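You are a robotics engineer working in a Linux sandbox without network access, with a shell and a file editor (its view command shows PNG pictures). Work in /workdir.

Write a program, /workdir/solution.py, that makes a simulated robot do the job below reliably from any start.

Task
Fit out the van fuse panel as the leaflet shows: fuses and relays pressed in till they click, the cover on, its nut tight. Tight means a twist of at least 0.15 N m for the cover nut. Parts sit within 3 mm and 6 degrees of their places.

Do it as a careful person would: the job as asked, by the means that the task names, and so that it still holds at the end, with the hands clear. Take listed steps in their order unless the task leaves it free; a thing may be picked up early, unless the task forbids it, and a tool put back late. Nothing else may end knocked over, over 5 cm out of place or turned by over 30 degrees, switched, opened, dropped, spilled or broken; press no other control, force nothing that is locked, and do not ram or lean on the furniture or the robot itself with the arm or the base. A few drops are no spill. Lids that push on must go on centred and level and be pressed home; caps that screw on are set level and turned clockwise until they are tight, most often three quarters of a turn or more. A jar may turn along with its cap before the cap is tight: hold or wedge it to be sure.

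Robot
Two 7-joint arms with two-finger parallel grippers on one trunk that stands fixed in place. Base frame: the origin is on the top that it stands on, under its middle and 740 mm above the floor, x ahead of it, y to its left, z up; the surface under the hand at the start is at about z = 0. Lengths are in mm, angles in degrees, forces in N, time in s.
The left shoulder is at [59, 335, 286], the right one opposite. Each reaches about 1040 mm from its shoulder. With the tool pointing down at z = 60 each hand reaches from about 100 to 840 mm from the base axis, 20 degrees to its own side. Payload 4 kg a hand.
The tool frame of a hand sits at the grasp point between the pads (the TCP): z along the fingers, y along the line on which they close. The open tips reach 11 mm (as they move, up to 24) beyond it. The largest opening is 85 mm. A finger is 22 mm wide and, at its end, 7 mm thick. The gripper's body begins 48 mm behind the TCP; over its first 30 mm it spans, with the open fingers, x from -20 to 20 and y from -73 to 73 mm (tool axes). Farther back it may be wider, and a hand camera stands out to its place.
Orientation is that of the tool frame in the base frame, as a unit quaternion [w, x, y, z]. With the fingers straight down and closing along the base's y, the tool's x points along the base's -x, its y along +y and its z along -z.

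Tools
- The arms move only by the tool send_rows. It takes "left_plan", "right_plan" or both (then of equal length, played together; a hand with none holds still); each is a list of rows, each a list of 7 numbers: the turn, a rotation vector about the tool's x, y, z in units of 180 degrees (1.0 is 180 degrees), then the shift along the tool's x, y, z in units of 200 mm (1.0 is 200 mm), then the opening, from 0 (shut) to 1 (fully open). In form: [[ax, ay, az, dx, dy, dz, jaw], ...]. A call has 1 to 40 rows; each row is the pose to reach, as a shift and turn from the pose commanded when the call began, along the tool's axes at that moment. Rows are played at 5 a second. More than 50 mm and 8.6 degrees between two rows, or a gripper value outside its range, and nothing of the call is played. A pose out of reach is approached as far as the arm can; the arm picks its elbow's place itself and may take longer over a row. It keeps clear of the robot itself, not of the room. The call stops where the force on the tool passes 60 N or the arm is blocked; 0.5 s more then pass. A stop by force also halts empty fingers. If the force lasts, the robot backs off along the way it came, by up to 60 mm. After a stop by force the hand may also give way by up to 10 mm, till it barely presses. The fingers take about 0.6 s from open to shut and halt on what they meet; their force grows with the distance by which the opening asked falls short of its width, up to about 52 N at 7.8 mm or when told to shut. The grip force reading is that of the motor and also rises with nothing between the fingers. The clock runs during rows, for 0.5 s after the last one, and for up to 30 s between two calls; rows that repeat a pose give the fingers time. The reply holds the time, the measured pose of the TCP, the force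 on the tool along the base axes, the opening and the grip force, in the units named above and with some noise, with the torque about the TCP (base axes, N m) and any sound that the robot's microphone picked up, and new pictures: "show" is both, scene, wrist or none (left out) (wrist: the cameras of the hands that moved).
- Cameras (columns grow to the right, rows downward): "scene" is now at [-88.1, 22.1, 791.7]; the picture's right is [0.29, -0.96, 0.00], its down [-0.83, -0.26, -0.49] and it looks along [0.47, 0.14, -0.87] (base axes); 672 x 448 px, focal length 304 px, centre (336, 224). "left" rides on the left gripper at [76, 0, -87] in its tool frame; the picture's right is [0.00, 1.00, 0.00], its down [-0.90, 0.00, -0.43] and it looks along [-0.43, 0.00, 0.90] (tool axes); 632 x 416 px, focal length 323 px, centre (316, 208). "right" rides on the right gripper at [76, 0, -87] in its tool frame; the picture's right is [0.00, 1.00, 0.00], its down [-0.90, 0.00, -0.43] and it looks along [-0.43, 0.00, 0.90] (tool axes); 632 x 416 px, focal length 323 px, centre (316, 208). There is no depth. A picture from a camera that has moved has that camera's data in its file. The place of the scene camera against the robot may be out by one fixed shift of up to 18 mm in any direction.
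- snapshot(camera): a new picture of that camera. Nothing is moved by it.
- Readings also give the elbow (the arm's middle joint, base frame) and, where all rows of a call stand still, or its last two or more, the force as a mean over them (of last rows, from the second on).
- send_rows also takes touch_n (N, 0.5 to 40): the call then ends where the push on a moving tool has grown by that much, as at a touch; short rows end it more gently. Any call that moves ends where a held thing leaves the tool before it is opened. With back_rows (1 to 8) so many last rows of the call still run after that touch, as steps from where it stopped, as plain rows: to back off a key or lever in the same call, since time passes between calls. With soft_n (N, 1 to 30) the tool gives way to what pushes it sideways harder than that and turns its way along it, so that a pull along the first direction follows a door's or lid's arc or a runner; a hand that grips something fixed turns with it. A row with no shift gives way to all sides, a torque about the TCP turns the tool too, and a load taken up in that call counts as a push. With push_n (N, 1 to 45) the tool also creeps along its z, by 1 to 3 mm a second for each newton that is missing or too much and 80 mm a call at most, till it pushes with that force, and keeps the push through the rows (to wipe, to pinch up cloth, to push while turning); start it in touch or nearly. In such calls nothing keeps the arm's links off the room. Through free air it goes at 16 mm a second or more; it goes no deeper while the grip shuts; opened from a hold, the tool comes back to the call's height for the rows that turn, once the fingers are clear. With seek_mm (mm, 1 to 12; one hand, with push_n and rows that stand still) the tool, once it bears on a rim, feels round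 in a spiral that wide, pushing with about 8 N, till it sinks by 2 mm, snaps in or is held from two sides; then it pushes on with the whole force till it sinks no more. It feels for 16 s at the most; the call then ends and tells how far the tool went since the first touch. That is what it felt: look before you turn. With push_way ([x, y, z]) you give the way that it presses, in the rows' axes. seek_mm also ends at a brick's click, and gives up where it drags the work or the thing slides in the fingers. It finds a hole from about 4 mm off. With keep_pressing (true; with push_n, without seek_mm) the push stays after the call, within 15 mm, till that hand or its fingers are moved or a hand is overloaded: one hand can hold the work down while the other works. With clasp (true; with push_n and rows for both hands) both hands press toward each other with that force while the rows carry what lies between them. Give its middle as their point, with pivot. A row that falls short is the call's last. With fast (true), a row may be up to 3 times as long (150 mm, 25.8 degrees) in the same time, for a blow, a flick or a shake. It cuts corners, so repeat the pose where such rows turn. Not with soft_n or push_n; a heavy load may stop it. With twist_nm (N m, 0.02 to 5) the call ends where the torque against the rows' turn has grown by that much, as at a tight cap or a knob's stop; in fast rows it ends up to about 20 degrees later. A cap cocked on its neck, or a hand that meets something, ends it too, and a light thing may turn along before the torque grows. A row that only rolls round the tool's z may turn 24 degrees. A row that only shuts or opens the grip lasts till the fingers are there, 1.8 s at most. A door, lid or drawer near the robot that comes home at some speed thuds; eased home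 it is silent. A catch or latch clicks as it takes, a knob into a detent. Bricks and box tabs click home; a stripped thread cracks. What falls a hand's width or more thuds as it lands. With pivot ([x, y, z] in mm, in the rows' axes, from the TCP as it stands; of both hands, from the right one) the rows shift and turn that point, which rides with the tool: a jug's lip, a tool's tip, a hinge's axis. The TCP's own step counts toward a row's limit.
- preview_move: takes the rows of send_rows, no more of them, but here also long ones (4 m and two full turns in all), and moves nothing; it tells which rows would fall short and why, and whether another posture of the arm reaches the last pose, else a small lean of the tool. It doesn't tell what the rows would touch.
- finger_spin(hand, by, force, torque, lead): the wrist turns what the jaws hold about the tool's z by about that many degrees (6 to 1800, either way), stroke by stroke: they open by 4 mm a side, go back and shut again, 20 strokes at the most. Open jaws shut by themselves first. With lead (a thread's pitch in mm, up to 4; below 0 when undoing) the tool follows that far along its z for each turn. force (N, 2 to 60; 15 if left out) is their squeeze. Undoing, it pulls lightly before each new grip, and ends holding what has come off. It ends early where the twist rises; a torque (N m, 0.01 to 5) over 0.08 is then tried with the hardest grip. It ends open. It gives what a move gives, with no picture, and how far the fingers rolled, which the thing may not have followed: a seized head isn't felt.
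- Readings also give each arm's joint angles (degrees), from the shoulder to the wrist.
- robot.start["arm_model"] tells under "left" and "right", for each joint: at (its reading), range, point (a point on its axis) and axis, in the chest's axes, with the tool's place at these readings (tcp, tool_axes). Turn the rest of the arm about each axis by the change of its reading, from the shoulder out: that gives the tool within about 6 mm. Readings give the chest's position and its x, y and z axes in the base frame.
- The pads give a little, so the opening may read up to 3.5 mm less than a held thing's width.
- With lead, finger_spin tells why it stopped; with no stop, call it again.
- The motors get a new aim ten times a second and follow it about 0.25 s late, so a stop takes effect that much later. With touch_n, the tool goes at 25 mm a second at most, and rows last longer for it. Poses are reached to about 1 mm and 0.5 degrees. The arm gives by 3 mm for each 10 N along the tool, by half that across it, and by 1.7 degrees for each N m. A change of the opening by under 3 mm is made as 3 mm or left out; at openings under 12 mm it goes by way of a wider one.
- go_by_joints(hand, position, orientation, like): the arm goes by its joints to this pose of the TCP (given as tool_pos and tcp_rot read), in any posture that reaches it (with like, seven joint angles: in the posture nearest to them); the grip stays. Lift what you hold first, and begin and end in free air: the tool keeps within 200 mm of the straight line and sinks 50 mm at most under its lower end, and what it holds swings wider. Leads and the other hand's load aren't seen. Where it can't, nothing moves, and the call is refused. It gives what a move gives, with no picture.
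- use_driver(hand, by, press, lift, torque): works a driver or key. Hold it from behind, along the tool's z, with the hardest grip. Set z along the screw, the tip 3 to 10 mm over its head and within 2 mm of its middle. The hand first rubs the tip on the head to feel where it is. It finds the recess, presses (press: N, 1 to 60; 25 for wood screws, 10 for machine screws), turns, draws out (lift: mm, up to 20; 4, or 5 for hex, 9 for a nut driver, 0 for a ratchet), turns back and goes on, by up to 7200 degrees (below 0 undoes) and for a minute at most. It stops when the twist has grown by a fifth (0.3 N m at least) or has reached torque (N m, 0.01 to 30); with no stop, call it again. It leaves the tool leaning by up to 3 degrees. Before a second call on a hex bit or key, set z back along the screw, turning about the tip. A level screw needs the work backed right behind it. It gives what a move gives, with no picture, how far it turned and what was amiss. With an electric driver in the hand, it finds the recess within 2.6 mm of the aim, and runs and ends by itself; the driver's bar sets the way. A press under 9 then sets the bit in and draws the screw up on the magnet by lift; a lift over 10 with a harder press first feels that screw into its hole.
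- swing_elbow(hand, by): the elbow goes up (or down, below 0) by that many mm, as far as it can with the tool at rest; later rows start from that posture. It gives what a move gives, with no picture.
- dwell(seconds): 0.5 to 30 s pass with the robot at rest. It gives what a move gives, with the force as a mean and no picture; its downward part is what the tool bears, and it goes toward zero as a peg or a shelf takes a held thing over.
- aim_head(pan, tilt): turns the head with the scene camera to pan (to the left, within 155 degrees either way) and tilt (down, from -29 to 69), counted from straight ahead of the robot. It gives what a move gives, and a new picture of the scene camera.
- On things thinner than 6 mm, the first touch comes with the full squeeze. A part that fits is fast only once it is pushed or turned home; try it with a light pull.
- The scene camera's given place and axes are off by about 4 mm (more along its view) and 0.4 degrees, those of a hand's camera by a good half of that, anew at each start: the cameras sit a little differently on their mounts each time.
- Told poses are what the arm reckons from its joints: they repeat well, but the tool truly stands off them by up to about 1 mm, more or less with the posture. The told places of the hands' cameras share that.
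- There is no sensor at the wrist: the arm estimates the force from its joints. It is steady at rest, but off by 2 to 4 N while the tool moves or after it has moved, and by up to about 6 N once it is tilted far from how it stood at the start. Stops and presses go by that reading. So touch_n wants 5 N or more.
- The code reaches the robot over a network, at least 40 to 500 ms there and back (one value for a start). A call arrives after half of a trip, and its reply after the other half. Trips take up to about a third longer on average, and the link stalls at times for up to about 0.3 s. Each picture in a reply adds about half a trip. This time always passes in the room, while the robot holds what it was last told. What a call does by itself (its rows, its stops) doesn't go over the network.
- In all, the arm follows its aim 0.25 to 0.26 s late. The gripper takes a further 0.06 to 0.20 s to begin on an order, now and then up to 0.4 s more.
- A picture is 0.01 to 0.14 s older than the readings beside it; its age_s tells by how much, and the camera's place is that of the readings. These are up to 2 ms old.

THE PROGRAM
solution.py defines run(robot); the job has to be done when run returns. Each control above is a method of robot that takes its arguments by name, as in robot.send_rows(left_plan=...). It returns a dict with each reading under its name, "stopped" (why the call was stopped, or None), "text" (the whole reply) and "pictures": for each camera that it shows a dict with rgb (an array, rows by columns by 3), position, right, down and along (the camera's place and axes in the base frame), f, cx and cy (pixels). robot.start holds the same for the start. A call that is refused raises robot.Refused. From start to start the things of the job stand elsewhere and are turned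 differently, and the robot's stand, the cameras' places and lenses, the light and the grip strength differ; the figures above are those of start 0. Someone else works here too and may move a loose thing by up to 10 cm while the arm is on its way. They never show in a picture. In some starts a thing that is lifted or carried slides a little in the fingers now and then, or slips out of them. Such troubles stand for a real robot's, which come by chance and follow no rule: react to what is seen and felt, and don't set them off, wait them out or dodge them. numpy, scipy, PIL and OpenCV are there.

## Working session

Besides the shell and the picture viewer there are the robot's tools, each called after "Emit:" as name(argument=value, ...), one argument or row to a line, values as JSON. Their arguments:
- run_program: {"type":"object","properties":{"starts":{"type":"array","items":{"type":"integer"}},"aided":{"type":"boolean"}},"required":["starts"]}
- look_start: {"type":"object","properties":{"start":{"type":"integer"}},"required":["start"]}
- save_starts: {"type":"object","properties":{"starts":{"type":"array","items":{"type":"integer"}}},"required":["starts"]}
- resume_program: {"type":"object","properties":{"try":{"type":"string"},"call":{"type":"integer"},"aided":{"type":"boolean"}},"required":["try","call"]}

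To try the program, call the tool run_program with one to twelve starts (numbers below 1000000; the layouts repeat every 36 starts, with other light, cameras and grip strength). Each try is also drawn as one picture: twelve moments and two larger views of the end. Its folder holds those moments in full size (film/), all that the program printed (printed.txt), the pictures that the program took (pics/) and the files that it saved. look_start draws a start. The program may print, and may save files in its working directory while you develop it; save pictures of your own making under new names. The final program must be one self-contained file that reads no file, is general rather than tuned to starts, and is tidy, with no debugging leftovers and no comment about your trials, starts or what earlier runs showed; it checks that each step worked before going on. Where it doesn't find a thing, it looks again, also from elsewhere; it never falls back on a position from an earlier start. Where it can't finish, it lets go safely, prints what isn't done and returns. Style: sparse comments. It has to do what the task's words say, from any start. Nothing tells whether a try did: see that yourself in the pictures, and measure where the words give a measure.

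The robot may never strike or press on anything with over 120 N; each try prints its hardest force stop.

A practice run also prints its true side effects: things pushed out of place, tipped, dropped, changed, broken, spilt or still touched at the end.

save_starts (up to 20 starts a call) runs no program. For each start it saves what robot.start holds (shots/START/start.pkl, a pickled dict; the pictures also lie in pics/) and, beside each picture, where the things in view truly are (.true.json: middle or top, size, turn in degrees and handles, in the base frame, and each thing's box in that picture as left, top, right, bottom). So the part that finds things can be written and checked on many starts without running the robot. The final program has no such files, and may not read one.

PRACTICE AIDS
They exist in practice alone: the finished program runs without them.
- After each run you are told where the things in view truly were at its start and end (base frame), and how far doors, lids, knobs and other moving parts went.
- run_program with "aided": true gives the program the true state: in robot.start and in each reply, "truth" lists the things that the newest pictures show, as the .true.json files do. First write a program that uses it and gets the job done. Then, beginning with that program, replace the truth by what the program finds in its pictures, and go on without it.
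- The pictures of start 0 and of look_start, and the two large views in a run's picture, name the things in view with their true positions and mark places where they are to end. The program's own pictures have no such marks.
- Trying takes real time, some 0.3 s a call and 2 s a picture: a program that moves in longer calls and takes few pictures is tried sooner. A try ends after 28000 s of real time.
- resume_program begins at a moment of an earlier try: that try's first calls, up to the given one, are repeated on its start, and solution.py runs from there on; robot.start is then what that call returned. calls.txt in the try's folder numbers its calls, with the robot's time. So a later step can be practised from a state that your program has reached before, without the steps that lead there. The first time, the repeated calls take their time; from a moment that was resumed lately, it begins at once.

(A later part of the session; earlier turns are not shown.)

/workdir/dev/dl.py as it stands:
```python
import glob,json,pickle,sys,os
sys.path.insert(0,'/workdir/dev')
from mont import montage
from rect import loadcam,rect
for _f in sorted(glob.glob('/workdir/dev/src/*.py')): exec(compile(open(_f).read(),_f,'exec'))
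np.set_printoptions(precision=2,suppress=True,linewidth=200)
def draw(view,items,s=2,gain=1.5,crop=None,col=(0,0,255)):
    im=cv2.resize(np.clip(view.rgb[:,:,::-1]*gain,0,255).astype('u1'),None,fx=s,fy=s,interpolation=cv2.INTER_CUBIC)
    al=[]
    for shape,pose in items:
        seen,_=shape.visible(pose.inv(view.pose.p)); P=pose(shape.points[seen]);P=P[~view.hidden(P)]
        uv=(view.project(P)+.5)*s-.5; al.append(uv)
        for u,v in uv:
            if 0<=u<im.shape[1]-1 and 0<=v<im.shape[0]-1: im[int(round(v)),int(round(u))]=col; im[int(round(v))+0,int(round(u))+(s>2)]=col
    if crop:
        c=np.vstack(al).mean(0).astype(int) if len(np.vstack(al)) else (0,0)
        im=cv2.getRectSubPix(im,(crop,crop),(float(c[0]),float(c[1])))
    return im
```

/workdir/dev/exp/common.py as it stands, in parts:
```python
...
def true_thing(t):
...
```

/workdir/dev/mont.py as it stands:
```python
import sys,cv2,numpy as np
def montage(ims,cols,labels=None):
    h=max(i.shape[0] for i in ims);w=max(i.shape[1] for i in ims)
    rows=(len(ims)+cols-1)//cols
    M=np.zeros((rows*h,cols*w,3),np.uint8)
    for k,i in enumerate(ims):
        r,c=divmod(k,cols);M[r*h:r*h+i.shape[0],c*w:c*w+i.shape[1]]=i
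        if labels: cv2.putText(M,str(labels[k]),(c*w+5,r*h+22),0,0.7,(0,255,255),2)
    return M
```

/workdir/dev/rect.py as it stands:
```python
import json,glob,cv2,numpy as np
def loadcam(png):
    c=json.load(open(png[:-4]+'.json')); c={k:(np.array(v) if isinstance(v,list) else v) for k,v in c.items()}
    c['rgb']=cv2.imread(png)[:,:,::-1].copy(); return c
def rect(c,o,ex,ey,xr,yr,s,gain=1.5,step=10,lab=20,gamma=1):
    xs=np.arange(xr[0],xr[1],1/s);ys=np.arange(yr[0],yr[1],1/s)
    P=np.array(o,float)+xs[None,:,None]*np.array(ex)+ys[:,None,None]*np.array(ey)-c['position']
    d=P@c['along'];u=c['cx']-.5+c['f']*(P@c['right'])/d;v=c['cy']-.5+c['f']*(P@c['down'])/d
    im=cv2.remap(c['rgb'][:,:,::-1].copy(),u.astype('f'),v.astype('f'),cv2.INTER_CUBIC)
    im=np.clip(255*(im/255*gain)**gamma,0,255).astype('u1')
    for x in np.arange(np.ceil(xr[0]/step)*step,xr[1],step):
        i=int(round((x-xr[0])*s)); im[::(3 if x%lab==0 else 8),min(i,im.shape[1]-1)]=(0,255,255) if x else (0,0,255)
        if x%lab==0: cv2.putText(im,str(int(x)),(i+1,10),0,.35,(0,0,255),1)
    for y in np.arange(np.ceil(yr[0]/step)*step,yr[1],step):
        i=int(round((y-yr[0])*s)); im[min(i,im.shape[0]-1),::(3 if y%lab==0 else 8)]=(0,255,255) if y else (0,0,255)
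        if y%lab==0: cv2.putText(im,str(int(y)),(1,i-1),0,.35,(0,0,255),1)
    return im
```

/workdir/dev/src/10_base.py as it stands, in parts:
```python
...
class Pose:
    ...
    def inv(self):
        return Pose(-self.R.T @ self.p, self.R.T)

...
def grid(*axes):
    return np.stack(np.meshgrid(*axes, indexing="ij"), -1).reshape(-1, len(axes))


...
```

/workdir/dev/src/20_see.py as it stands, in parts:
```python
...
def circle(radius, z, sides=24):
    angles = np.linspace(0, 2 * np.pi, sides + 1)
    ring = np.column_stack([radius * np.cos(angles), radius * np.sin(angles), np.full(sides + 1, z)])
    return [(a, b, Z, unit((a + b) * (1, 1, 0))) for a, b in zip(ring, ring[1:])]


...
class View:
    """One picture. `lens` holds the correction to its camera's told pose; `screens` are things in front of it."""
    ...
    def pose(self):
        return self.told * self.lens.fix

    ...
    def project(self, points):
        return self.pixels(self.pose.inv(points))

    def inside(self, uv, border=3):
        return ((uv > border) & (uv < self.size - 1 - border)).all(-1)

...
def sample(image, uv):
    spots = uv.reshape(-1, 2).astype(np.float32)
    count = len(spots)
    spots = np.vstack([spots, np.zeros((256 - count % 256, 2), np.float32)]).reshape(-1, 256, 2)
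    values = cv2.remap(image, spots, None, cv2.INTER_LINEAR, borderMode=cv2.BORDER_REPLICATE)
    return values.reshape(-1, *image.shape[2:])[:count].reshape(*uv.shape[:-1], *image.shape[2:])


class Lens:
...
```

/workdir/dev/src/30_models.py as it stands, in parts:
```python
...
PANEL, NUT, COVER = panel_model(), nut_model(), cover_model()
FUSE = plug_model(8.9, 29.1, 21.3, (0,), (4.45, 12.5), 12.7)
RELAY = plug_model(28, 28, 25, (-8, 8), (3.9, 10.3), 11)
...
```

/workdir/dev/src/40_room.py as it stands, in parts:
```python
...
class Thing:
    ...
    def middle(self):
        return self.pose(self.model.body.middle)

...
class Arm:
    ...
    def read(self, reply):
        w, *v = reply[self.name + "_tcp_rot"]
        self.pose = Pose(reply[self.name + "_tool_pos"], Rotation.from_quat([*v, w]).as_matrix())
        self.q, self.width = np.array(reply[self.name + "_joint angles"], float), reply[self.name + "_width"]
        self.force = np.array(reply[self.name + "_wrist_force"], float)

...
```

View /workdir/view/a.png

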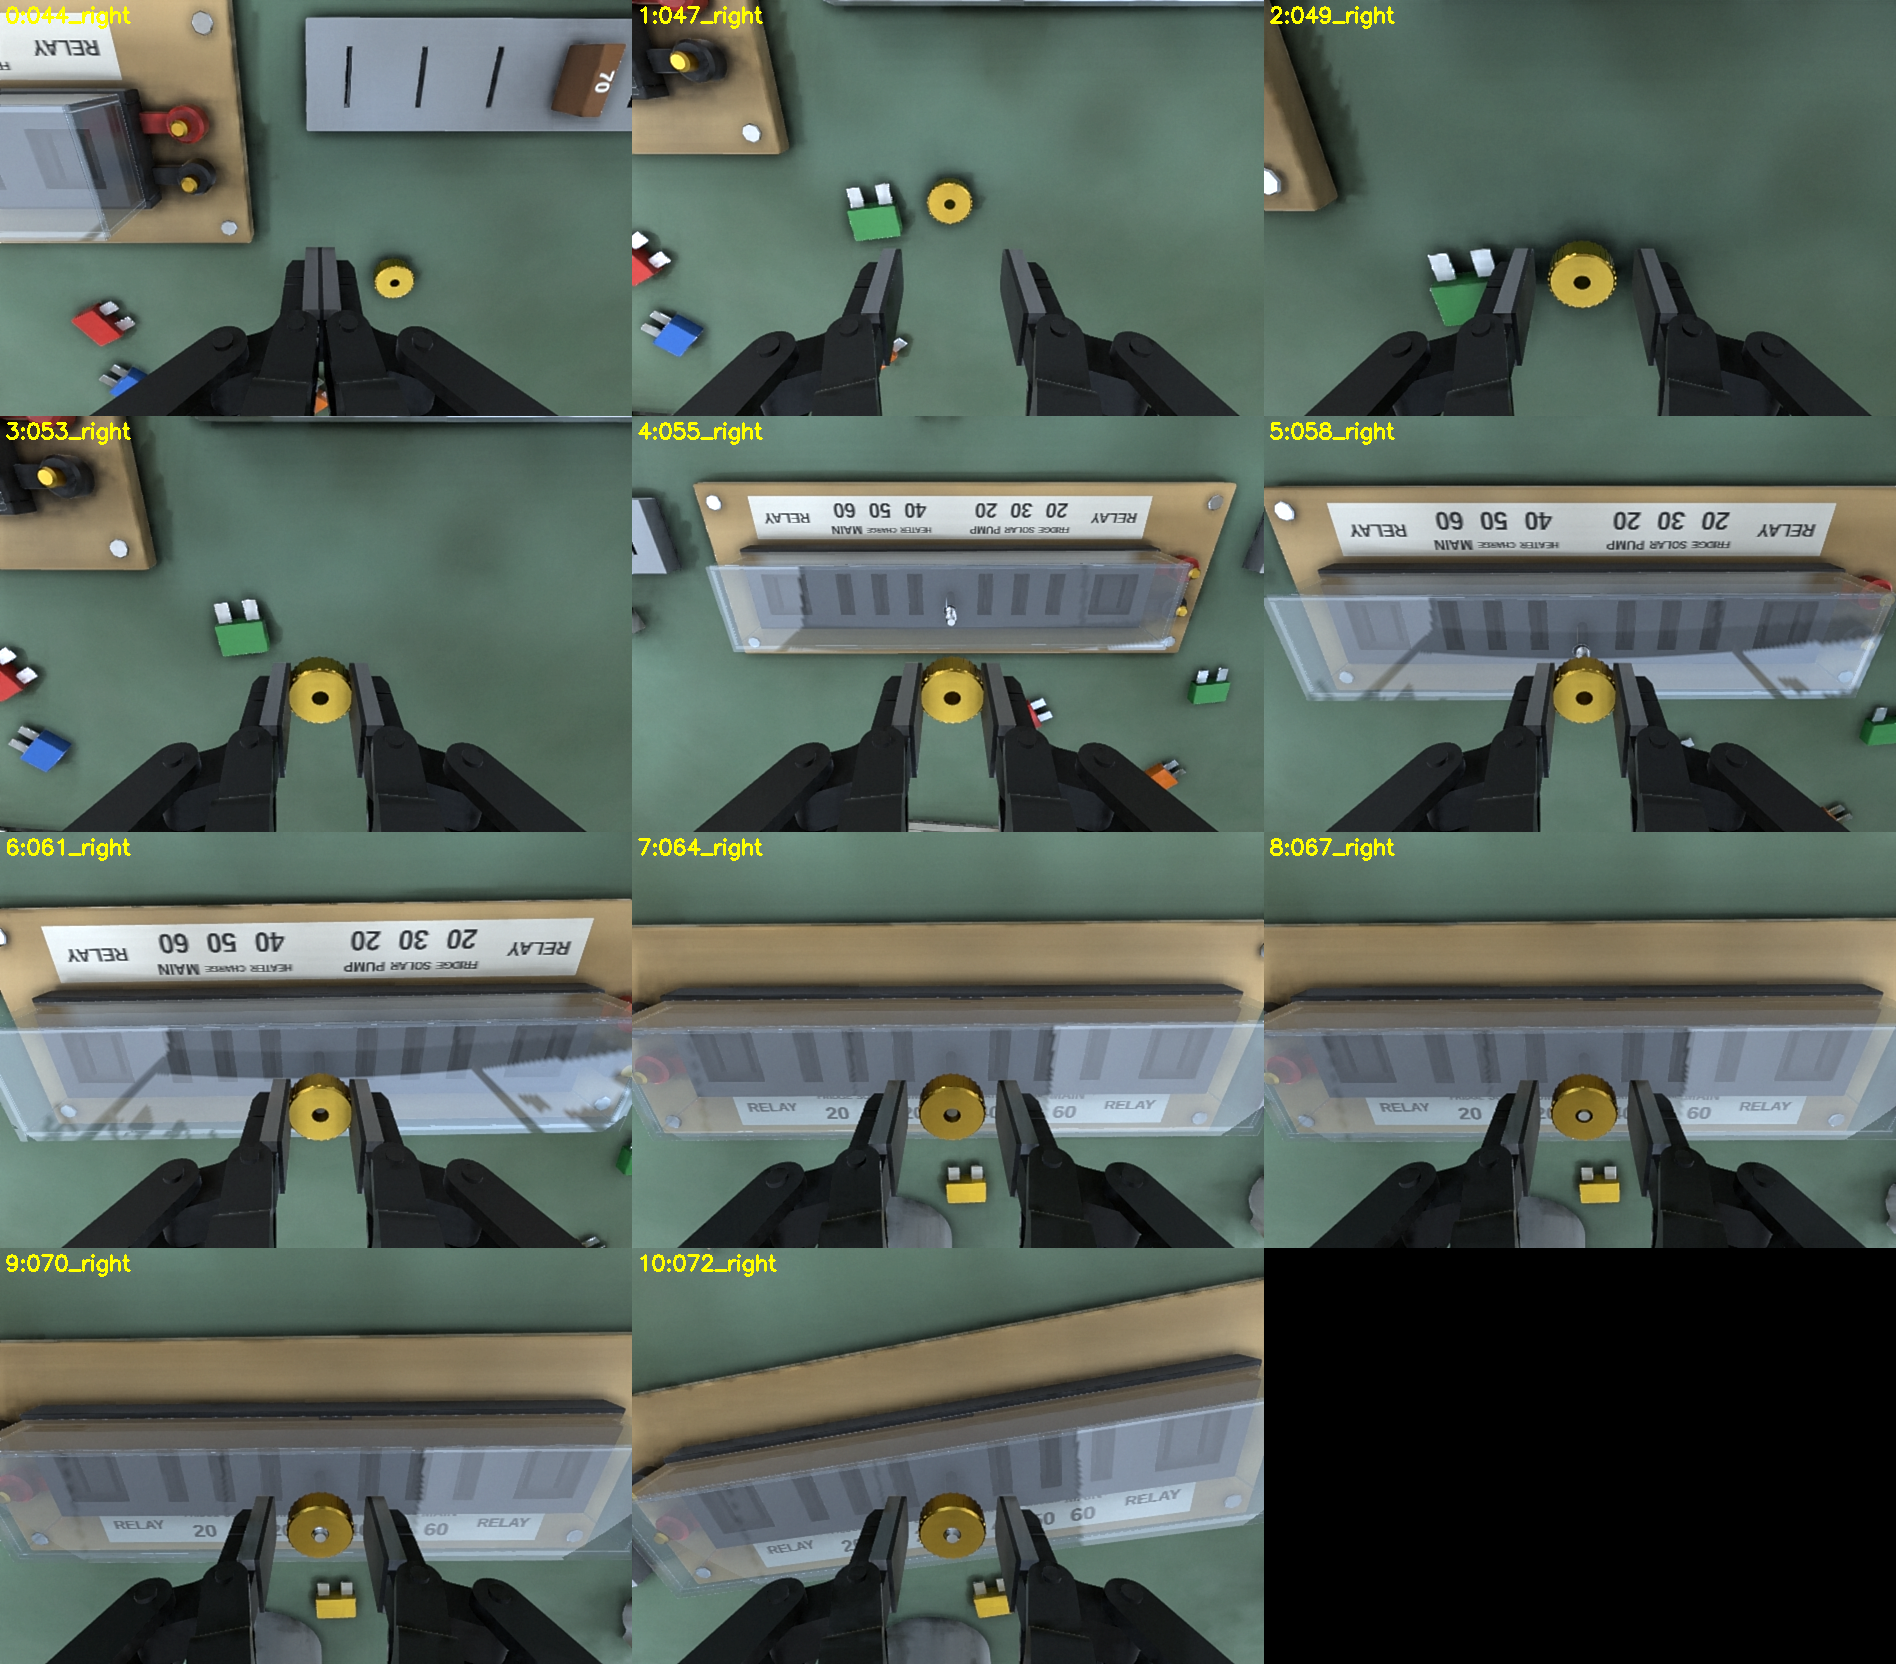

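```bash
cd /workdir; cat > dev/data.py <<'EOF'
from dl import *
exec(open('/workdir/dev/exp/common.py').read())
def load(s):
    st=pickle.load(open(f'/workdir/shots/{s}/start.pkl','rb'))
    T={c:json.load(open(f'/workdir/shots/{s}/pics/000_{c}.true.json'))['things'] for c in ('scene','left','right')}
    allt={}
    for c in T:
        for t in T[c]: allt[(t['name'],tuple(t['centre']))]=t
    return st,T,list(allt.values())
def panel_guess(things):
    h=[t for t in things if t['name']=='fuse holder']; r=[t for t in things if t['name']=='relay holder']
    return h,r
EOF
cat > dev/c1.py <<'EOF'
from data import *
import collections
st=collections.defaultdict(list)
for s in range(36):
    S,T,A=load(s)
    out=[]
    for cam in ('scene','left','right'):
        v=View(S['pictures'][cam],Lens())
        g=grid(np.arange(100,600,10.),np.arange(-400,400,10.),[0.]); uv=v.project(g); ok=v.inside(uv)&(v.pose.inv(g)[:,2]>0)
        if ok.sum()<100: continue
        px=sample(v.rgb,uv[ok]); L=np.log(px+4); ch=np.c_[L[:,0]-L[:,1],L[:,2]-L[:,1]]
        m=(ch[:,0]<-.1); tab=np.median(px[m],0) if m.any() else np.zeros(3)
        out.append(f"{cam} {tab} {np.log(tab[0]/tab[1]):.2f} {np.log(tab[2]/tab[1]):.2f}")
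    print(s,len(A),*out,sep=' | ')
EOF
cd dev; python3 c1.py
```

```text
0 | 14 | scene [64.68 82.87 69.61] -0.25 -0.17 | left [69.   88.03 75.31] -0.24 -0.16 | right [54.6  72.3  65.02] -0.28 -0.11
1 | 13 | scene [76.46 86.48 68.12] -0.12 -0.24 | left [77.55 87.44 67.51] -0.12 -0.26 | right [77.   86.17 67.75] -0.11 -0.24
2 | 14 | scene [66.74 75.54 58.66] -0.12 -0.25 | left [ 92.59 105.71  84.99] -0.13 -0.22 | right [80.89 97.22 80.54] -0.18 -0.19
3 | 12 | scene [62.97 80.77 72.82] -0.25 -0.10 | left [52.8  70.29 63.52] -0.29 -0.10 | right [65.93 84.04 75.33] -0.24 -0.11
4 | 14 | scene [62.87 75.07 62.1 ] -0.18 -0.19 | left [63.04 75.   61.38] -0.17 -0.20 | right [64.88 78.44 64.01] -0.19 -0.20
5 | 13 | scene [64.84 81.27 66.33] -0.23 -0.20 | left [ 90.58 101.26  80.16] -0.11 -0.23 | right [79.41 95.31 80.1 ] -0.18 -0.17
6 | 13 | scene [66.22 77.55 59.19] -0.16 -0.27 | left [76.74 91.95 72.21] -0.18 -0.24 | right [78.38 92.73 72.92] -0.17 -0.24
7 | 13 | scene [ 87.   103.47  83.  ] -0.17 -0.22 | left [ 83.07 101.3   86.07] -0.20 -0.16 | right [ 79.07 101.58  87.28] -0.25 -0.15
8 | 12 | scene [66.29 78.02 60.33] -0.16 -0.26 | left [63.24 73.75 56.65] -0.15 -0.26 | right [72.52 87.17 68.74] -0.18 -0.24
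9 | 14 | scene [67.82 82.   67.4 ] -0.19 -0.20 | left [78.02 92.05 75.26] -0.17 -0.20 | right [60.8  71.   55.91] -0.16 -0.24
10 | 14 | scene [69.73 80.21 61.21] -0.14 -0.27 | left [75.   84.69 65.46] -0.12 -0.26 | right [79.16 89.38 68.44] -0.12 -0.27
11 | 11 | scene [80.34 96.66 78.91] -0.18 -0.20 | left [72.9  85.46 69.75] -0.16 -0.20 | right [ 86.59 100.86  85.  ] -0.15 -0.17
12 | 14 | scene [83.83 97.53 78.2 ] -0.15 -0.22 | left [64.62 79.53 64.91] -0.21 -0.20 | right [69.59 83.04 63.6 ] -0.18 -0.27
13 | 14 | scene [77.18 88.44 71.72] -0.14 -0.21 | left [60.48 72.49 58.78] -0.18 -0.21 | right [67.03 79.62 67.77] -0.17 -0.16
14 | 14 | scene [60.68 76.12 62.  ] -0.23 -0.21 | left [71.96 82.34 66.07] -0.13 -0.22 | right [63.67 76.35 59.55] -0.18 -0.25
15 | 13 | scene [71.75 85.94 69.02] -0.18 -0.22 | left [67.69 77.73 62.12] -0.14 -0.22 | right [58.61 69.87 55.77] -0.18 -0.23
16 | 11 | scene [61.74 69.76 57.79] -0.12 -0.19 | left [50.16 61.58 51.83] -0.21 -0.17 | right [55.44 69.25 60.1 ] -0.22 -0.14
17 | 13 | scene [66.19 76.58 63.34] -0.15 -0.19 | left [66.96 77.85 63.41] -0.15 -0.21 | right [65.82 74.78 60.38] -0.13 -0.21
18 | 12 | scene [70.   79.64 62.34] -0.13 -0.24 | left [75.37 89.93 71.75] -0.18 -0.23 | right [73.59 86.21 70.99] -0.16 -0.19
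19 | 11 | scene [64.66 72.98 56.  ] -0.12 -0.26 | left [76.19 87.17 64.8 ] -0.13 -0.30 | right [75.72 84.93 66.44] -0.11 -0.25
20 | 12 | scene [63.68 76.41 64.11] -0.18 -0.18 | left [66.72 82.19 70.36] -0.21 -0.16 | right [69.6  84.24 70.46] -0.19 -0.18
21 | 14 | scene [60.19 79.54 70.94] -0.28 -0.11 | left [79.18 95.18 81.7 ] -0.18 -0.15 | right [63.22 79.5  67.43] -0.23 -0.16
22 | 11 | scene [74.22 85.62 62.93] -0.14 -0.31 | left [76.61 94.69 74.83] -0.21 -0.24 | right [73.74 89.68 70.94] -0.20 -0.23
23 | 12 | scene [64.93 75.77 57.94] -0.15 -0.27 | left [68.74 78.81 59.69] -0.14 -0.28 | right [61.73 73.   57.94] -0.17 -0.23
24 | 12 | scene [61.39 75.75 60.4 ] -0.21 -0.23 | left [62.55 73.53 59.34] -0.16 -0.21 | right [71.44 82.76 62.8 ] -0.15 -0.28
25 | 13 | scene [68.94 81.29 64.88] -0.16 -0.23 | left [78.72 88.07 66.76] -0.11 -0.28 | right [62.87 72.22 54.92] -0.14 -0.27
26 | 11 | scene [62.69 74.73 62.  ] -0.18 -0.19 | left [65.99 82.   69.38] -0.22 -0.17 | right [68.43 86.97 76.73] -0.24 -0.13
27 | 13 | scene [75.33 86.58 66.12] -0.14 -0.27 | left [81.91 96.11 76.09] -0.16 -0.23 | right [79.   90.7  70.74] -0.14 -0.25
28 | 11 | scene [81.   96.   73.76] -0.17 -0.26 | left [ 93.34 113.65  92.05] -0.20 -0.21 | right [ 86.53 108.88  91.04] -0.23 -0.18
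29 | 13 | scene [81.03 95.85 77.01] -0.17 -0.22 | left [70.11 83.39 65.65] -0.17 -0.24 | right [ 82.07 102.68  86.95] -0.22 -0.17
30 | 12 | scene [69.44 83.54 67.62] -0.18 -0.21 | left [57.06 72.42 59.86] -0.24 -0.19 | right [65.28 84.61 72.33] -0.26 -0.16
31 | 12 | scene [69.13 78.11 56.3 ] -0.12 -0.33 | left [50.67 57.12 42.73] -0.12 -0.29 | right [80.55 90.   68.  ] -0.11 -0.28
32 | 10 | scene [ 89.   108.    89.26] -0.19 -0.19 | left [74.39 88.9  73.  ] -0.18 -0.20
33 | 14 | scene [72.55 93.55 83.44] -0.25 -0.11 | left [ 91.51 113.77  99.54] -0.22 -0.13 | right [ 83.53 104.46  90.64] -0.22 -0.14
34 | 11 | scene [64.28 80.41 69.51] -0.22 -0.15 | left [55.27 67.94 55.87] -0.21 -0.20 | right [68.21 88.   77.81] -0.25 -0.12
35 | 11 | scene [76.87 91.21 74.83] -0.17 -0.20 | left [75.38 89.54 72.44] -0.17 -0.21 | right [70.23 85.61 70.6 ] -0.20 -0.19
```

```bash
cd /workdir; python3 - <<'EOF'
import sys;sys.path.insert(0,'dev')
from mont import *
ims=[cv2.imread(f'shots/{s}/pics/000_scene.png') for s in (0,1,2,5,7,10,13,18,22,27,31,32)]
cv2.imwrite('view/a.png',montage(ims,3,[0,1,2,5,7,10,13,18,22,27,31,32]))
EOF
```

```text
(no output)
```

View /workdir/view/a.png

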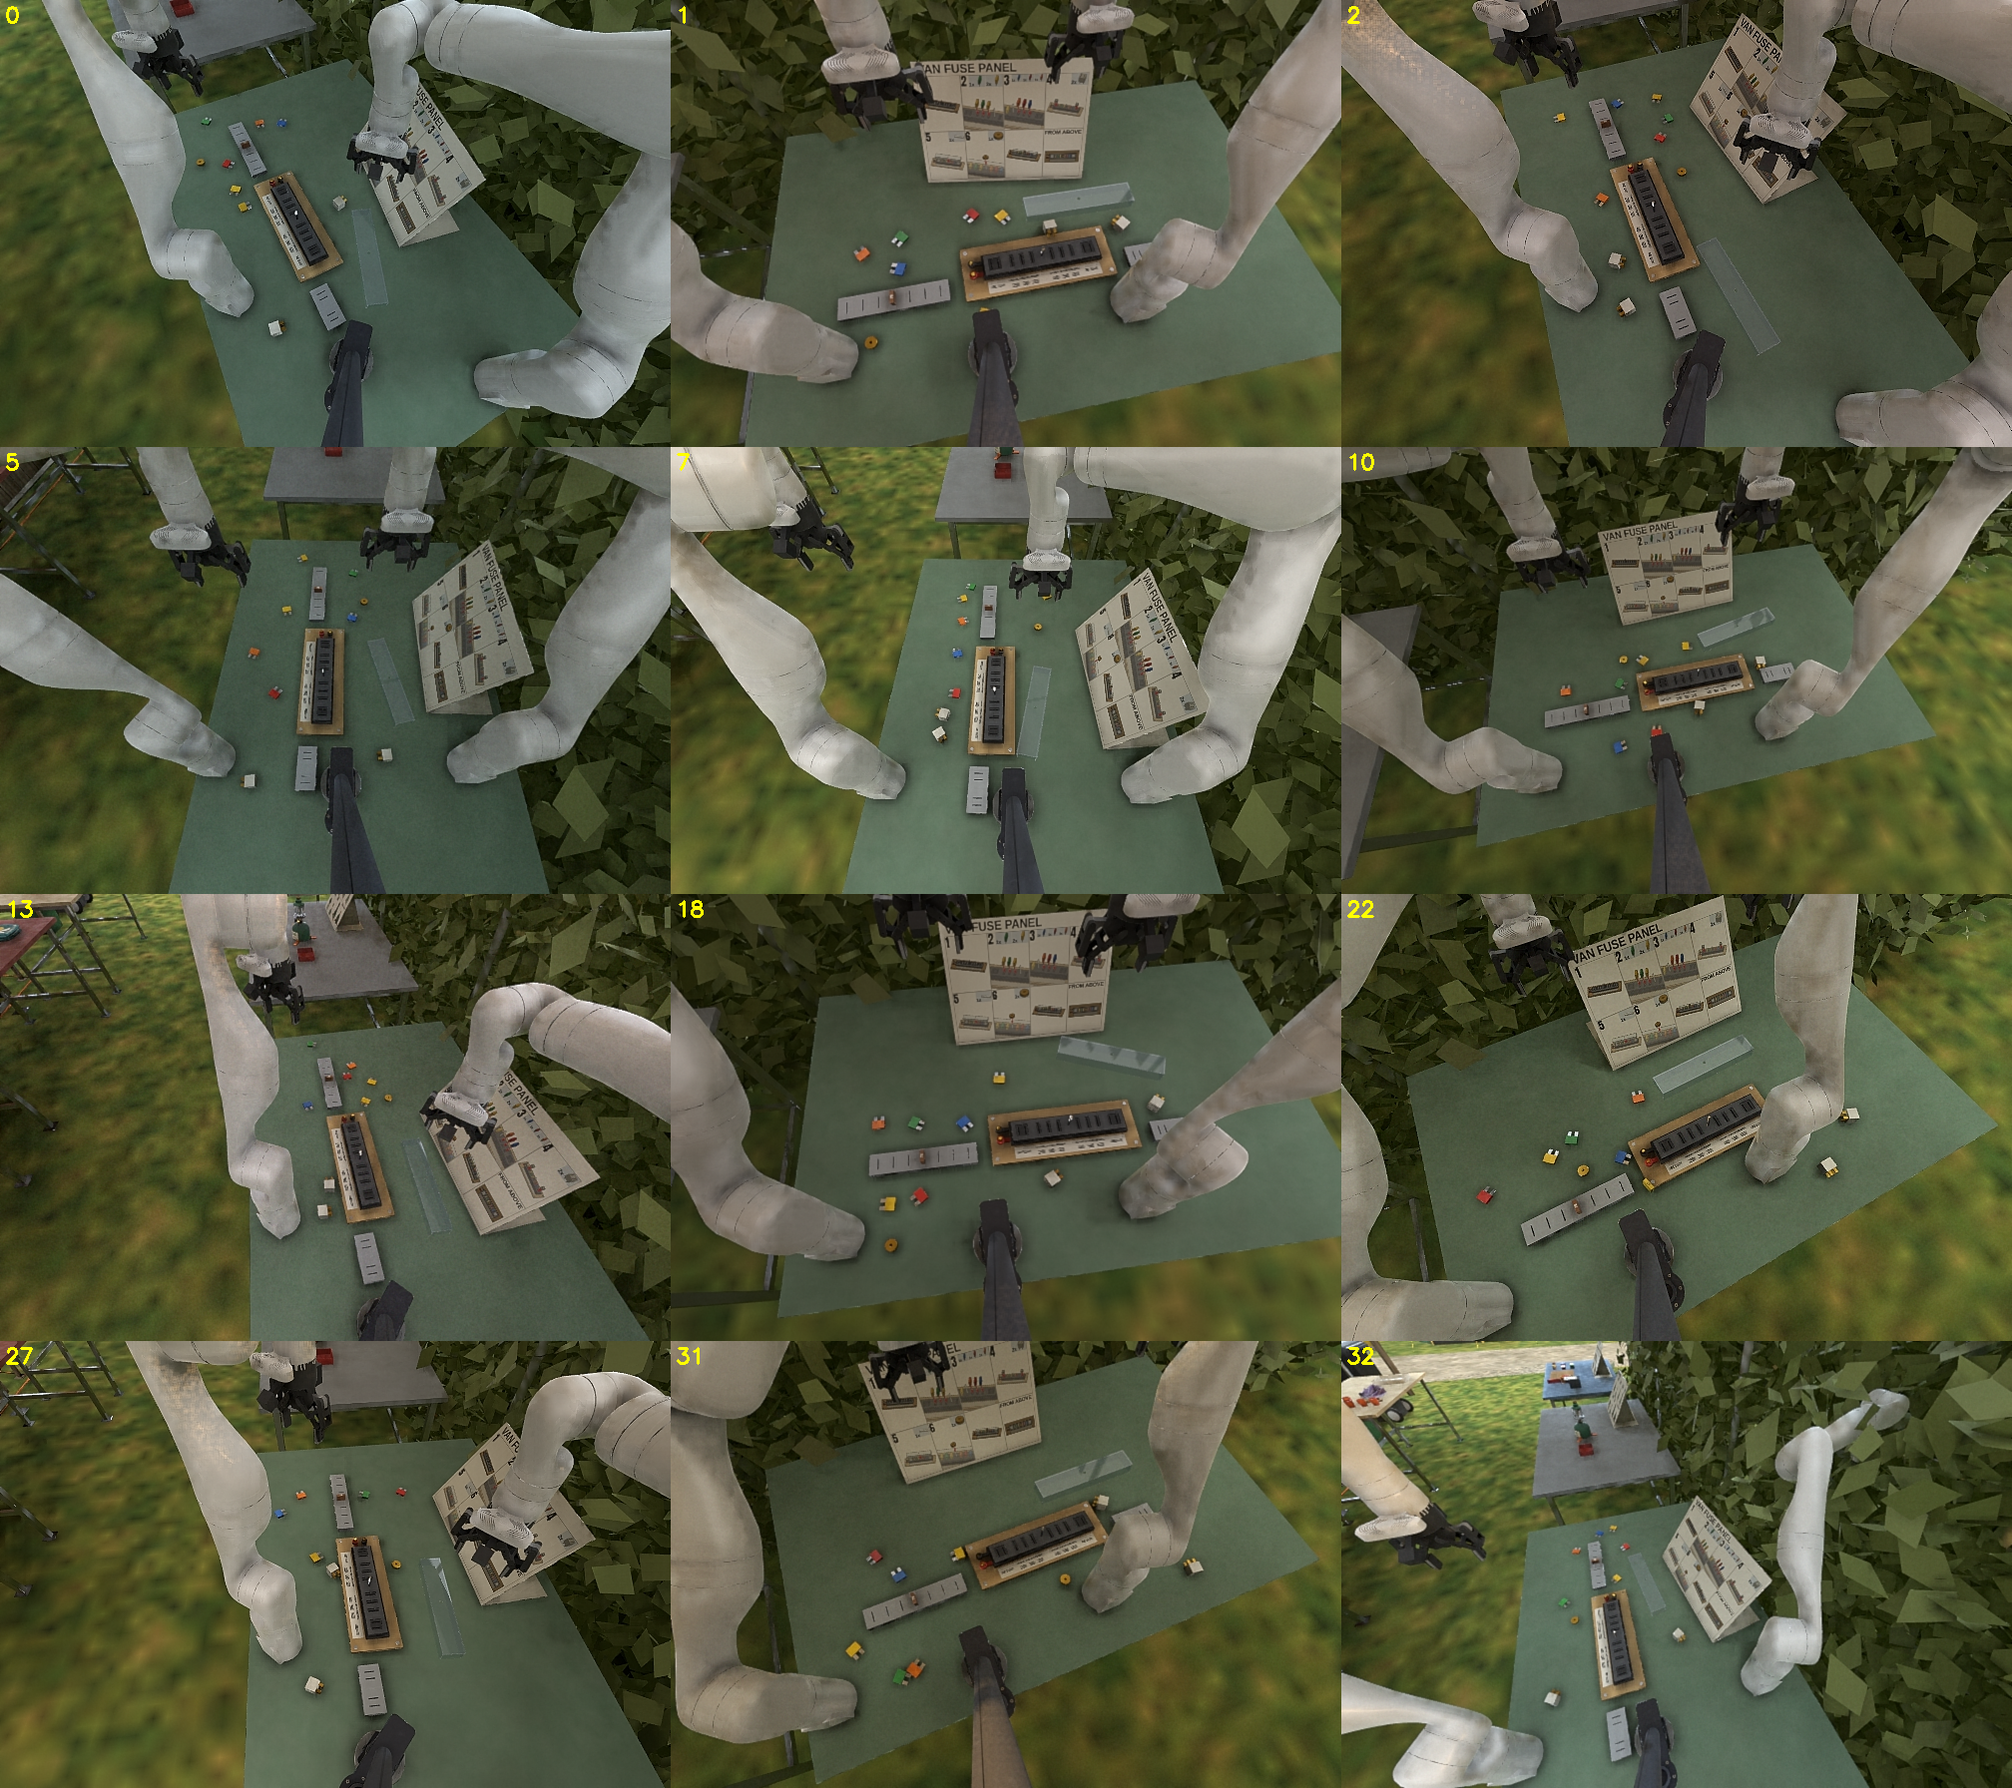

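```bash
cd /workdir; cat > dev/c2.py <<'EOF'
from data import *
import collections
def table_colour(v):
    px=cv2.blur(v.rgb,(5,5))[::4,::4].reshape(-1,3)
    sd=np.sqrt(np.maximum(cv2.blur(v.rgb[...,1]**2,(7,7))-cv2.blur(v.rgb[...,1],(7,7))**2,0))[::4,::4].ravel()
    L=np.log(px+2); r,b=L[:,0]-L[:,1],L[:,2]-L[:,1]
    m=(r>-.4)&(r<-.07)&(b>-.38)&(b<-.04)&(sd<.06*px[:,1])&(px[:,1]>35)
    return np.median(px[m],0),m.mean()
pts=collections.defaultdict(list)
for s in range(36):
    S,T,A=load(s)
    for cam in ('scene','left','right'):
        v=View(S['pictures'][cam],Lens()); tab,fr=table_colour(v)
        if fr<.02: continue
        for t in T[cam]:
            th=true_thing(t)
            if th.name=='leaflet': continue
            top=th.middle.copy(); top[2]=t['foot_top_z'][1]
            if th.name=='nut': top[0]+=7
            if cam=='scene':
                b=t['box']; c=np.array([(b[0]+b[2])/2,(b[1]+b[3])/2])-.5
                uv=v.project(top)+c-v.project(np.array(t['centre']))
                if th.model not in(FUSE,RELAY,NUT): uv=v.project(top+th.pose.R[:,0]*25)
            else: uv=v.project(top)
            if not v.inside(uv): continue
            px=sample(cv2.blur(v.rgb,(2,2)),uv[None])[0]/tab*(.83,1,.82)
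            pts[th.name].append((*px,cam=='scene',s))
im=np.full((900,1200,3),255,'u1')
cols={'red fuse':(0,0,255),'orange fuse':(0,128,255),'yellow fuse':(0,200,200),'green fuse':(0,180,0),'blue fuse':(255,0,0),'brown fuse':(30,60,120),'nut':(255,0,255),'plug-in relay':(0,0,0),'cover':(255,200,0),'fuse holder':(128,128,128),'relay holder':(128,128,128)}
for n,p in pts.items():
    p=np.array(p); L=np.log(p[:,:3]+.03); r,b=L[:,0]-L[:,1],L[:,2]-L[:,1]
    print(n,len(p),'rgb med',np.median(p[:,:3],0),'r/g',np.percentile(r,[5,50,95]),'b/g',np.percentile(b,[5,50,95]),'max',np.percentile(p[:,:3].max(1),[5,50,95]))
    for x,y,c in zip(r,b,p[:,3]): cv2.circle(im,(int(500+x*330),int(300-y*300)),3,cols[n],-1 if c else 1)
cv2.imwrite('/workdir/view/a.png',im)
EOF
cd dev; python3 c2.py
```

```text
Traceback (most recent call last):
  File "/workdir/dev/c2.py", line 21, in <module>
    b=t['box']; c=np.array([(b[0]+b[2])/2,(b[1]+b[3])/2])-.5
      ~^^^^^^^
KeyError: 'box'
```

View /workdir/view/a.png

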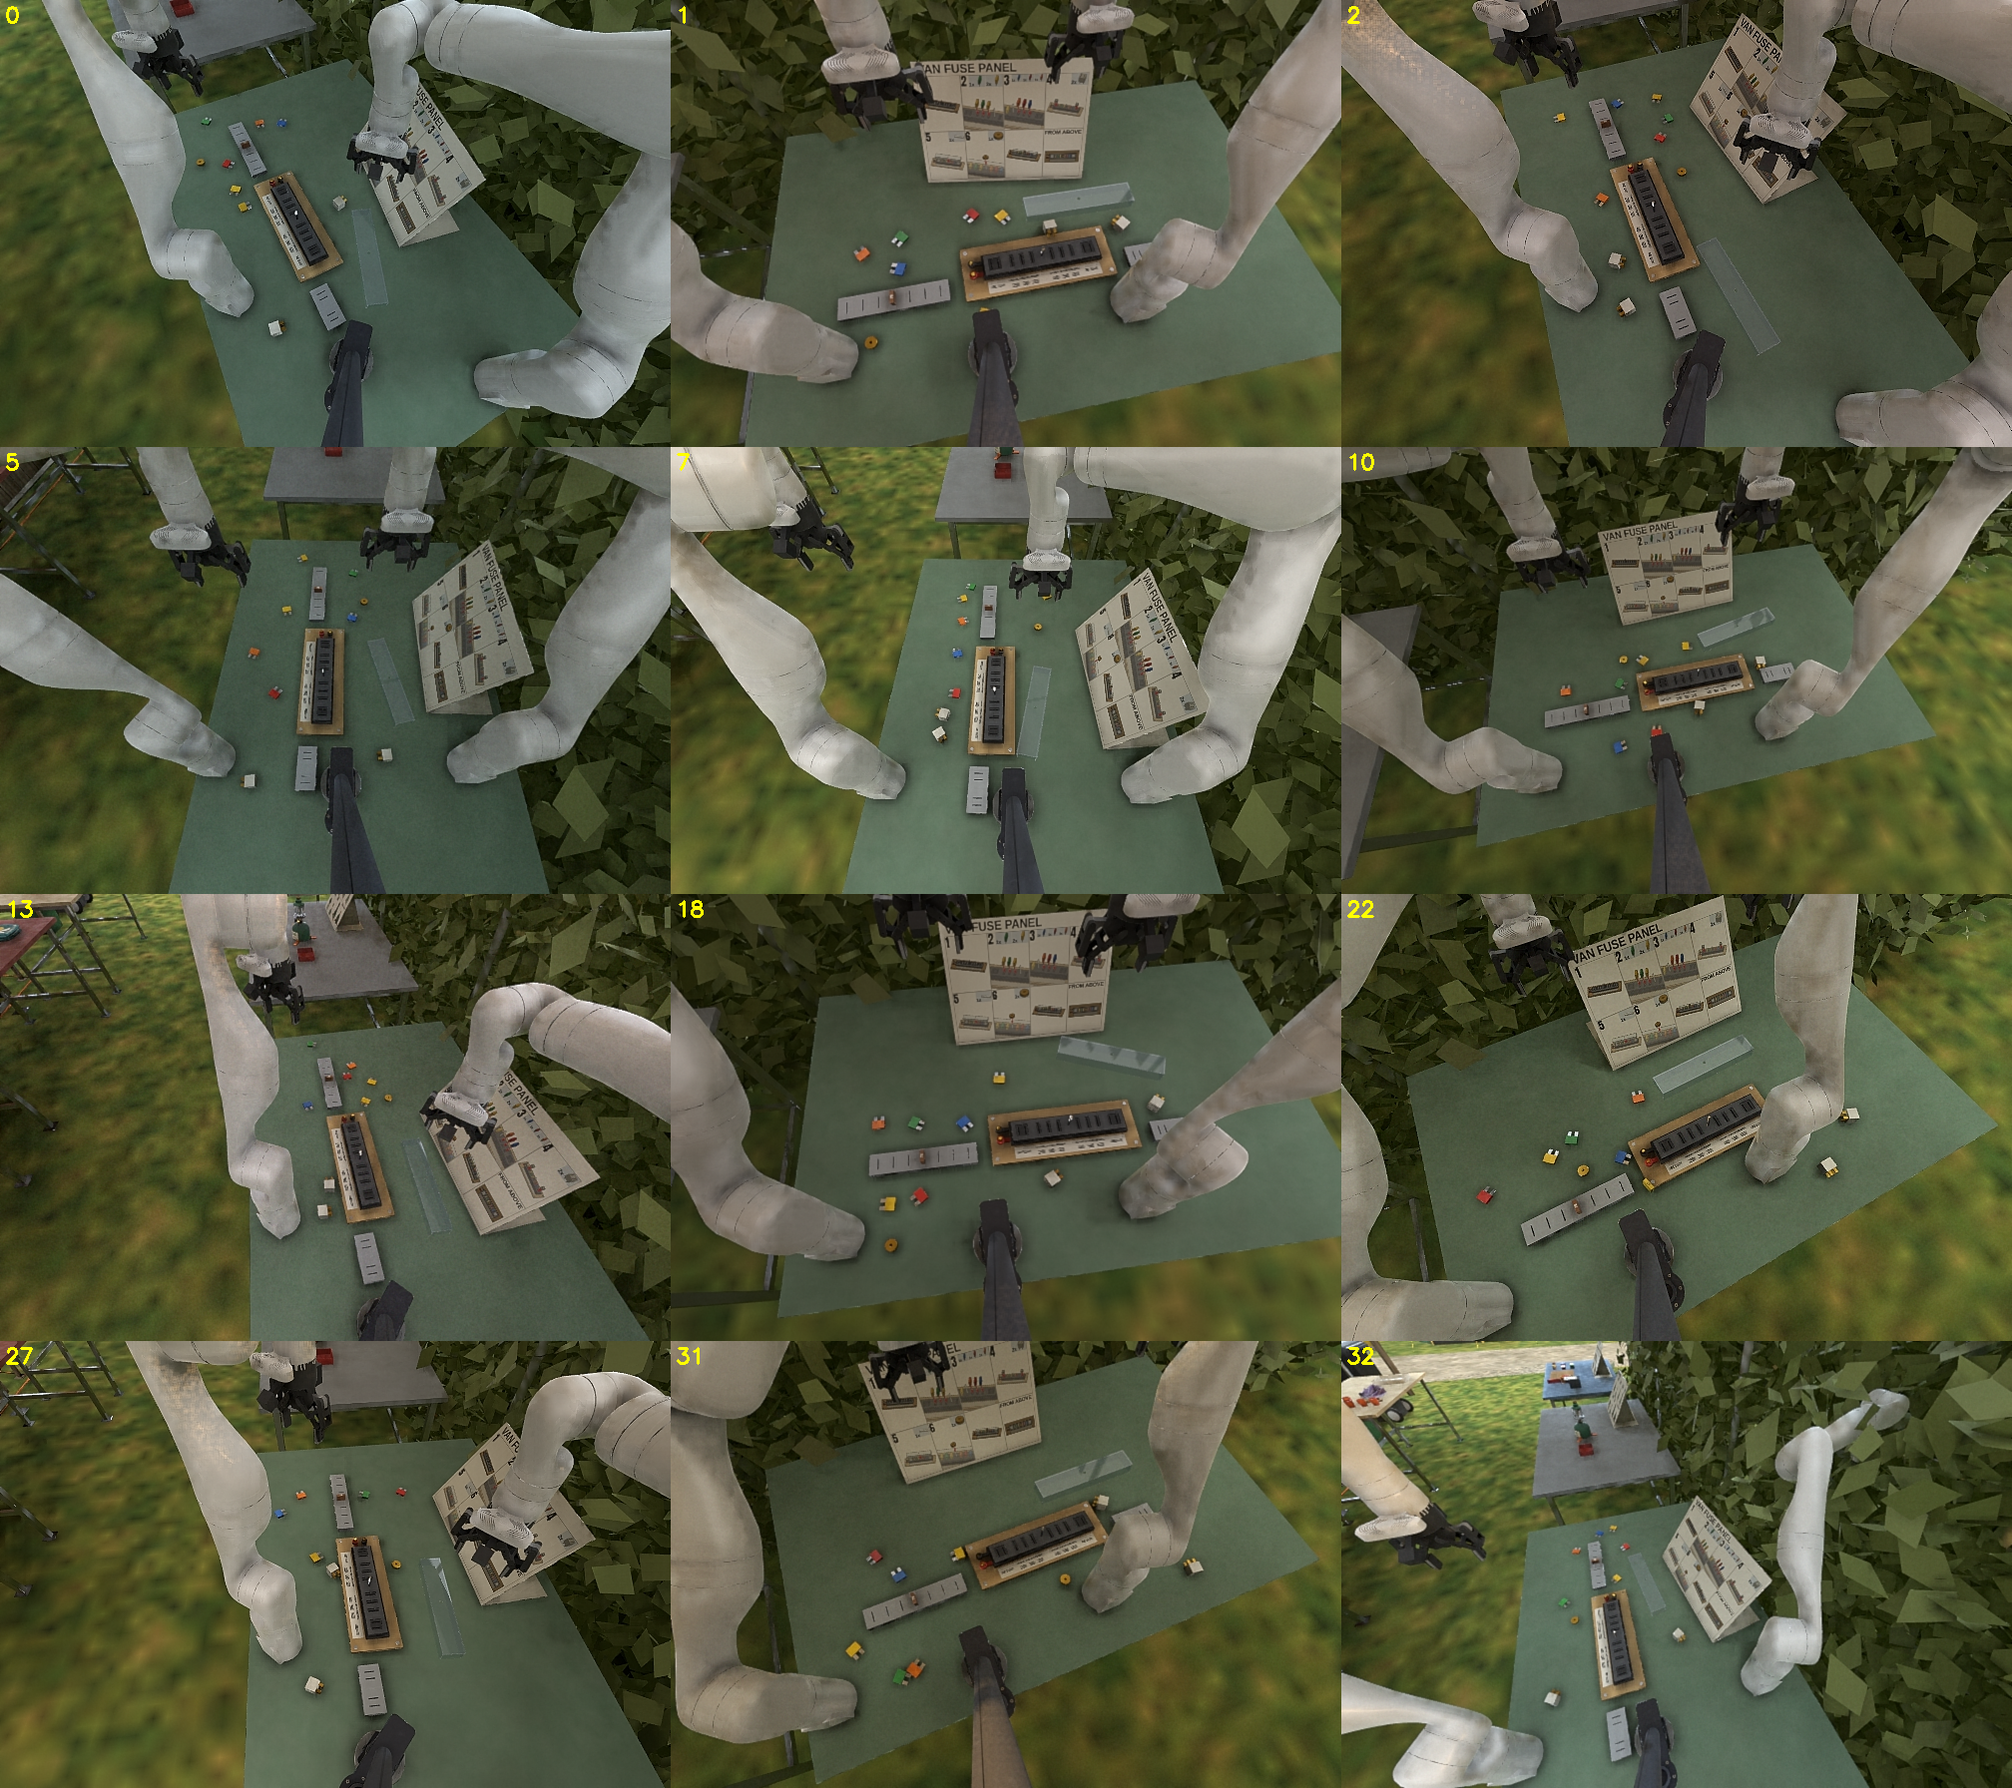

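```bash
cd /workdir/dev; sed -i "s/if th.name=='leaflet': continue/if th.name=='leaflet' or 'box' not in t: continue/" c2.py; python3 c2.py
```

```text
cover 73 rgb med [0.97 1.11 1.02] r/g [-0.19 -0.14 -0.09] b/g [-0.18 -0.09  0.  ] max [0.99 1.11 1.46]
yellow fuse 124 rgb med [1.94 1.61 0.44] r/g [0.16 0.18 0.2 ] b/g [-1.52 -1.27 -0.76] max [1.65 1.94 2.14]
green fuse 66 rgb med [0.66 1.26 0.69] r/g [-0.74 -0.6  -0.52] b/g [-0.69 -0.57 -0.41] max [1.12 1.26 1.35]
orange fuse 59 rgb med [1.94 1.06 0.48] r/g [0.51 0.59 0.66] b/g [-1.08 -0.73 -0.41] max [1.7  1.94 2.19]
red fuse 69 rgb med [1.66 0.55 0.45] r/g [0.78 1.08 1.22] b/g [-0.25 -0.15 -0.01] max [1.45 1.66 1.82]
blue fuse 65 rgb med [0.58 0.97 1.62] r/g [-0.59 -0.49 -0.35] b/g [0.41 0.51 0.56] max [1.35 1.62 1.83]
plug-in relay 81 rgb med [1.87 1.86 1.77] r/g [-0.02  0.    0.02] b/g [-0.1  -0.06 -0.03] max [1.63 1.88 2.04]
nut 66 rgb med [1.47 1.21 0.54] r/g [0.08 0.19 0.3 ] b/g [-1.16 -0.74 -0.49] max [1.11 1.47 1.82]
brown fuse 39 rgb med [1.28 1.16 1.11] r/g [0.01 0.08 0.2 ] b/g [-0.17 -0.07 -0.03] max [0.94 1.28 1.62]
fuse holder 37 rgb med [0.98 0.99 0.9 ] r/g [-0.02 -0.    0.3 ] b/g [-0.26 -0.03  0.  ] max [0.53 0.99 1.24]
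relay holder 22 rgb med [1.28 1.31 1.31] r/g [-0.04 -0.02  0.01] b/g [-0.06  0.    0.02] max [0.99 1.32 1.57]
```

View /workdir/view/a.png

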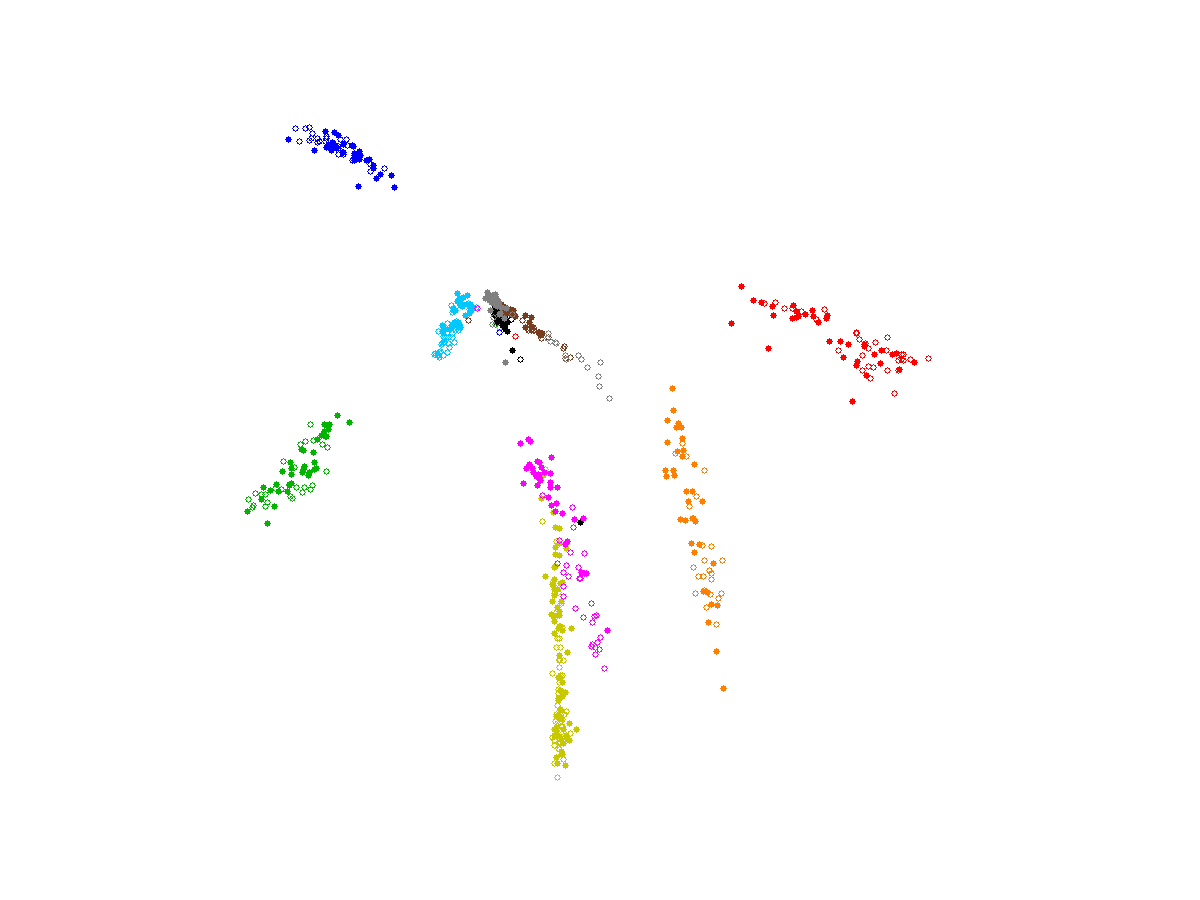

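```bash
cd /workdir/dev; cat > c3.py <<'EOF'
from data import *
import glob
# close looks at relay and nut, for the models
fs=['../runs/013_start3/pics/008_right.png','../runs/013_start3/pics/014_right.png','../runs/013_start3/pics/010_right.png']
ims=[cv2.resize(cv2.convertScaleAbs(cv2.imread(fs[0])[200:350,0:200],alpha=1.3),None,fx=4,fy=4,interpolation=cv2.INTER_CUBIC),cv2.resize(cv2.convertScaleAbs(cv2.imread(fs[1])[200:350,0:200],alpha=1.3),None,fx=4,fy=4,interpolation=cv2.INTER_CUBIC)]
out=[]
for s in range(36):
    S,T,A=load(s)
    for cam in ('left','right'):
        for t in T[cam]:
            if 'relay' in t['name'] and 'holder' not in t['name'] and 'box' in t:
                b=t['box']; 
                if b[2]-b[0]>30 and b[0]>0 and b[2]<631 and b[1]>0 and b[3]<415:
                    im=S['pictures'][cam]['rgb'][:,:,::-1].copy(); c=cv2.getRectSubPix(im,(66,66),((b[0]+b[2])/2,(b[1]+b[3])/2))
                    out.append(cv2.resize(cv2.convertScaleAbs(c,alpha=1.3),None,fx=3,fy=3,interpolation=cv2.INTER_CUBIC))
a=np.hstack(ims); b=montage(out[:24],8); 
W=max(a.shape[1],b.shape[1]); f=lambda i:np.pad(i,((0,0),(0,W-i.shape[1]),(0,0)))
cv2.imwrite('../view/a.png',np.vstack([f(a),f(b)]))
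EOF
python3 c3.py
```

```text
(no output)
```

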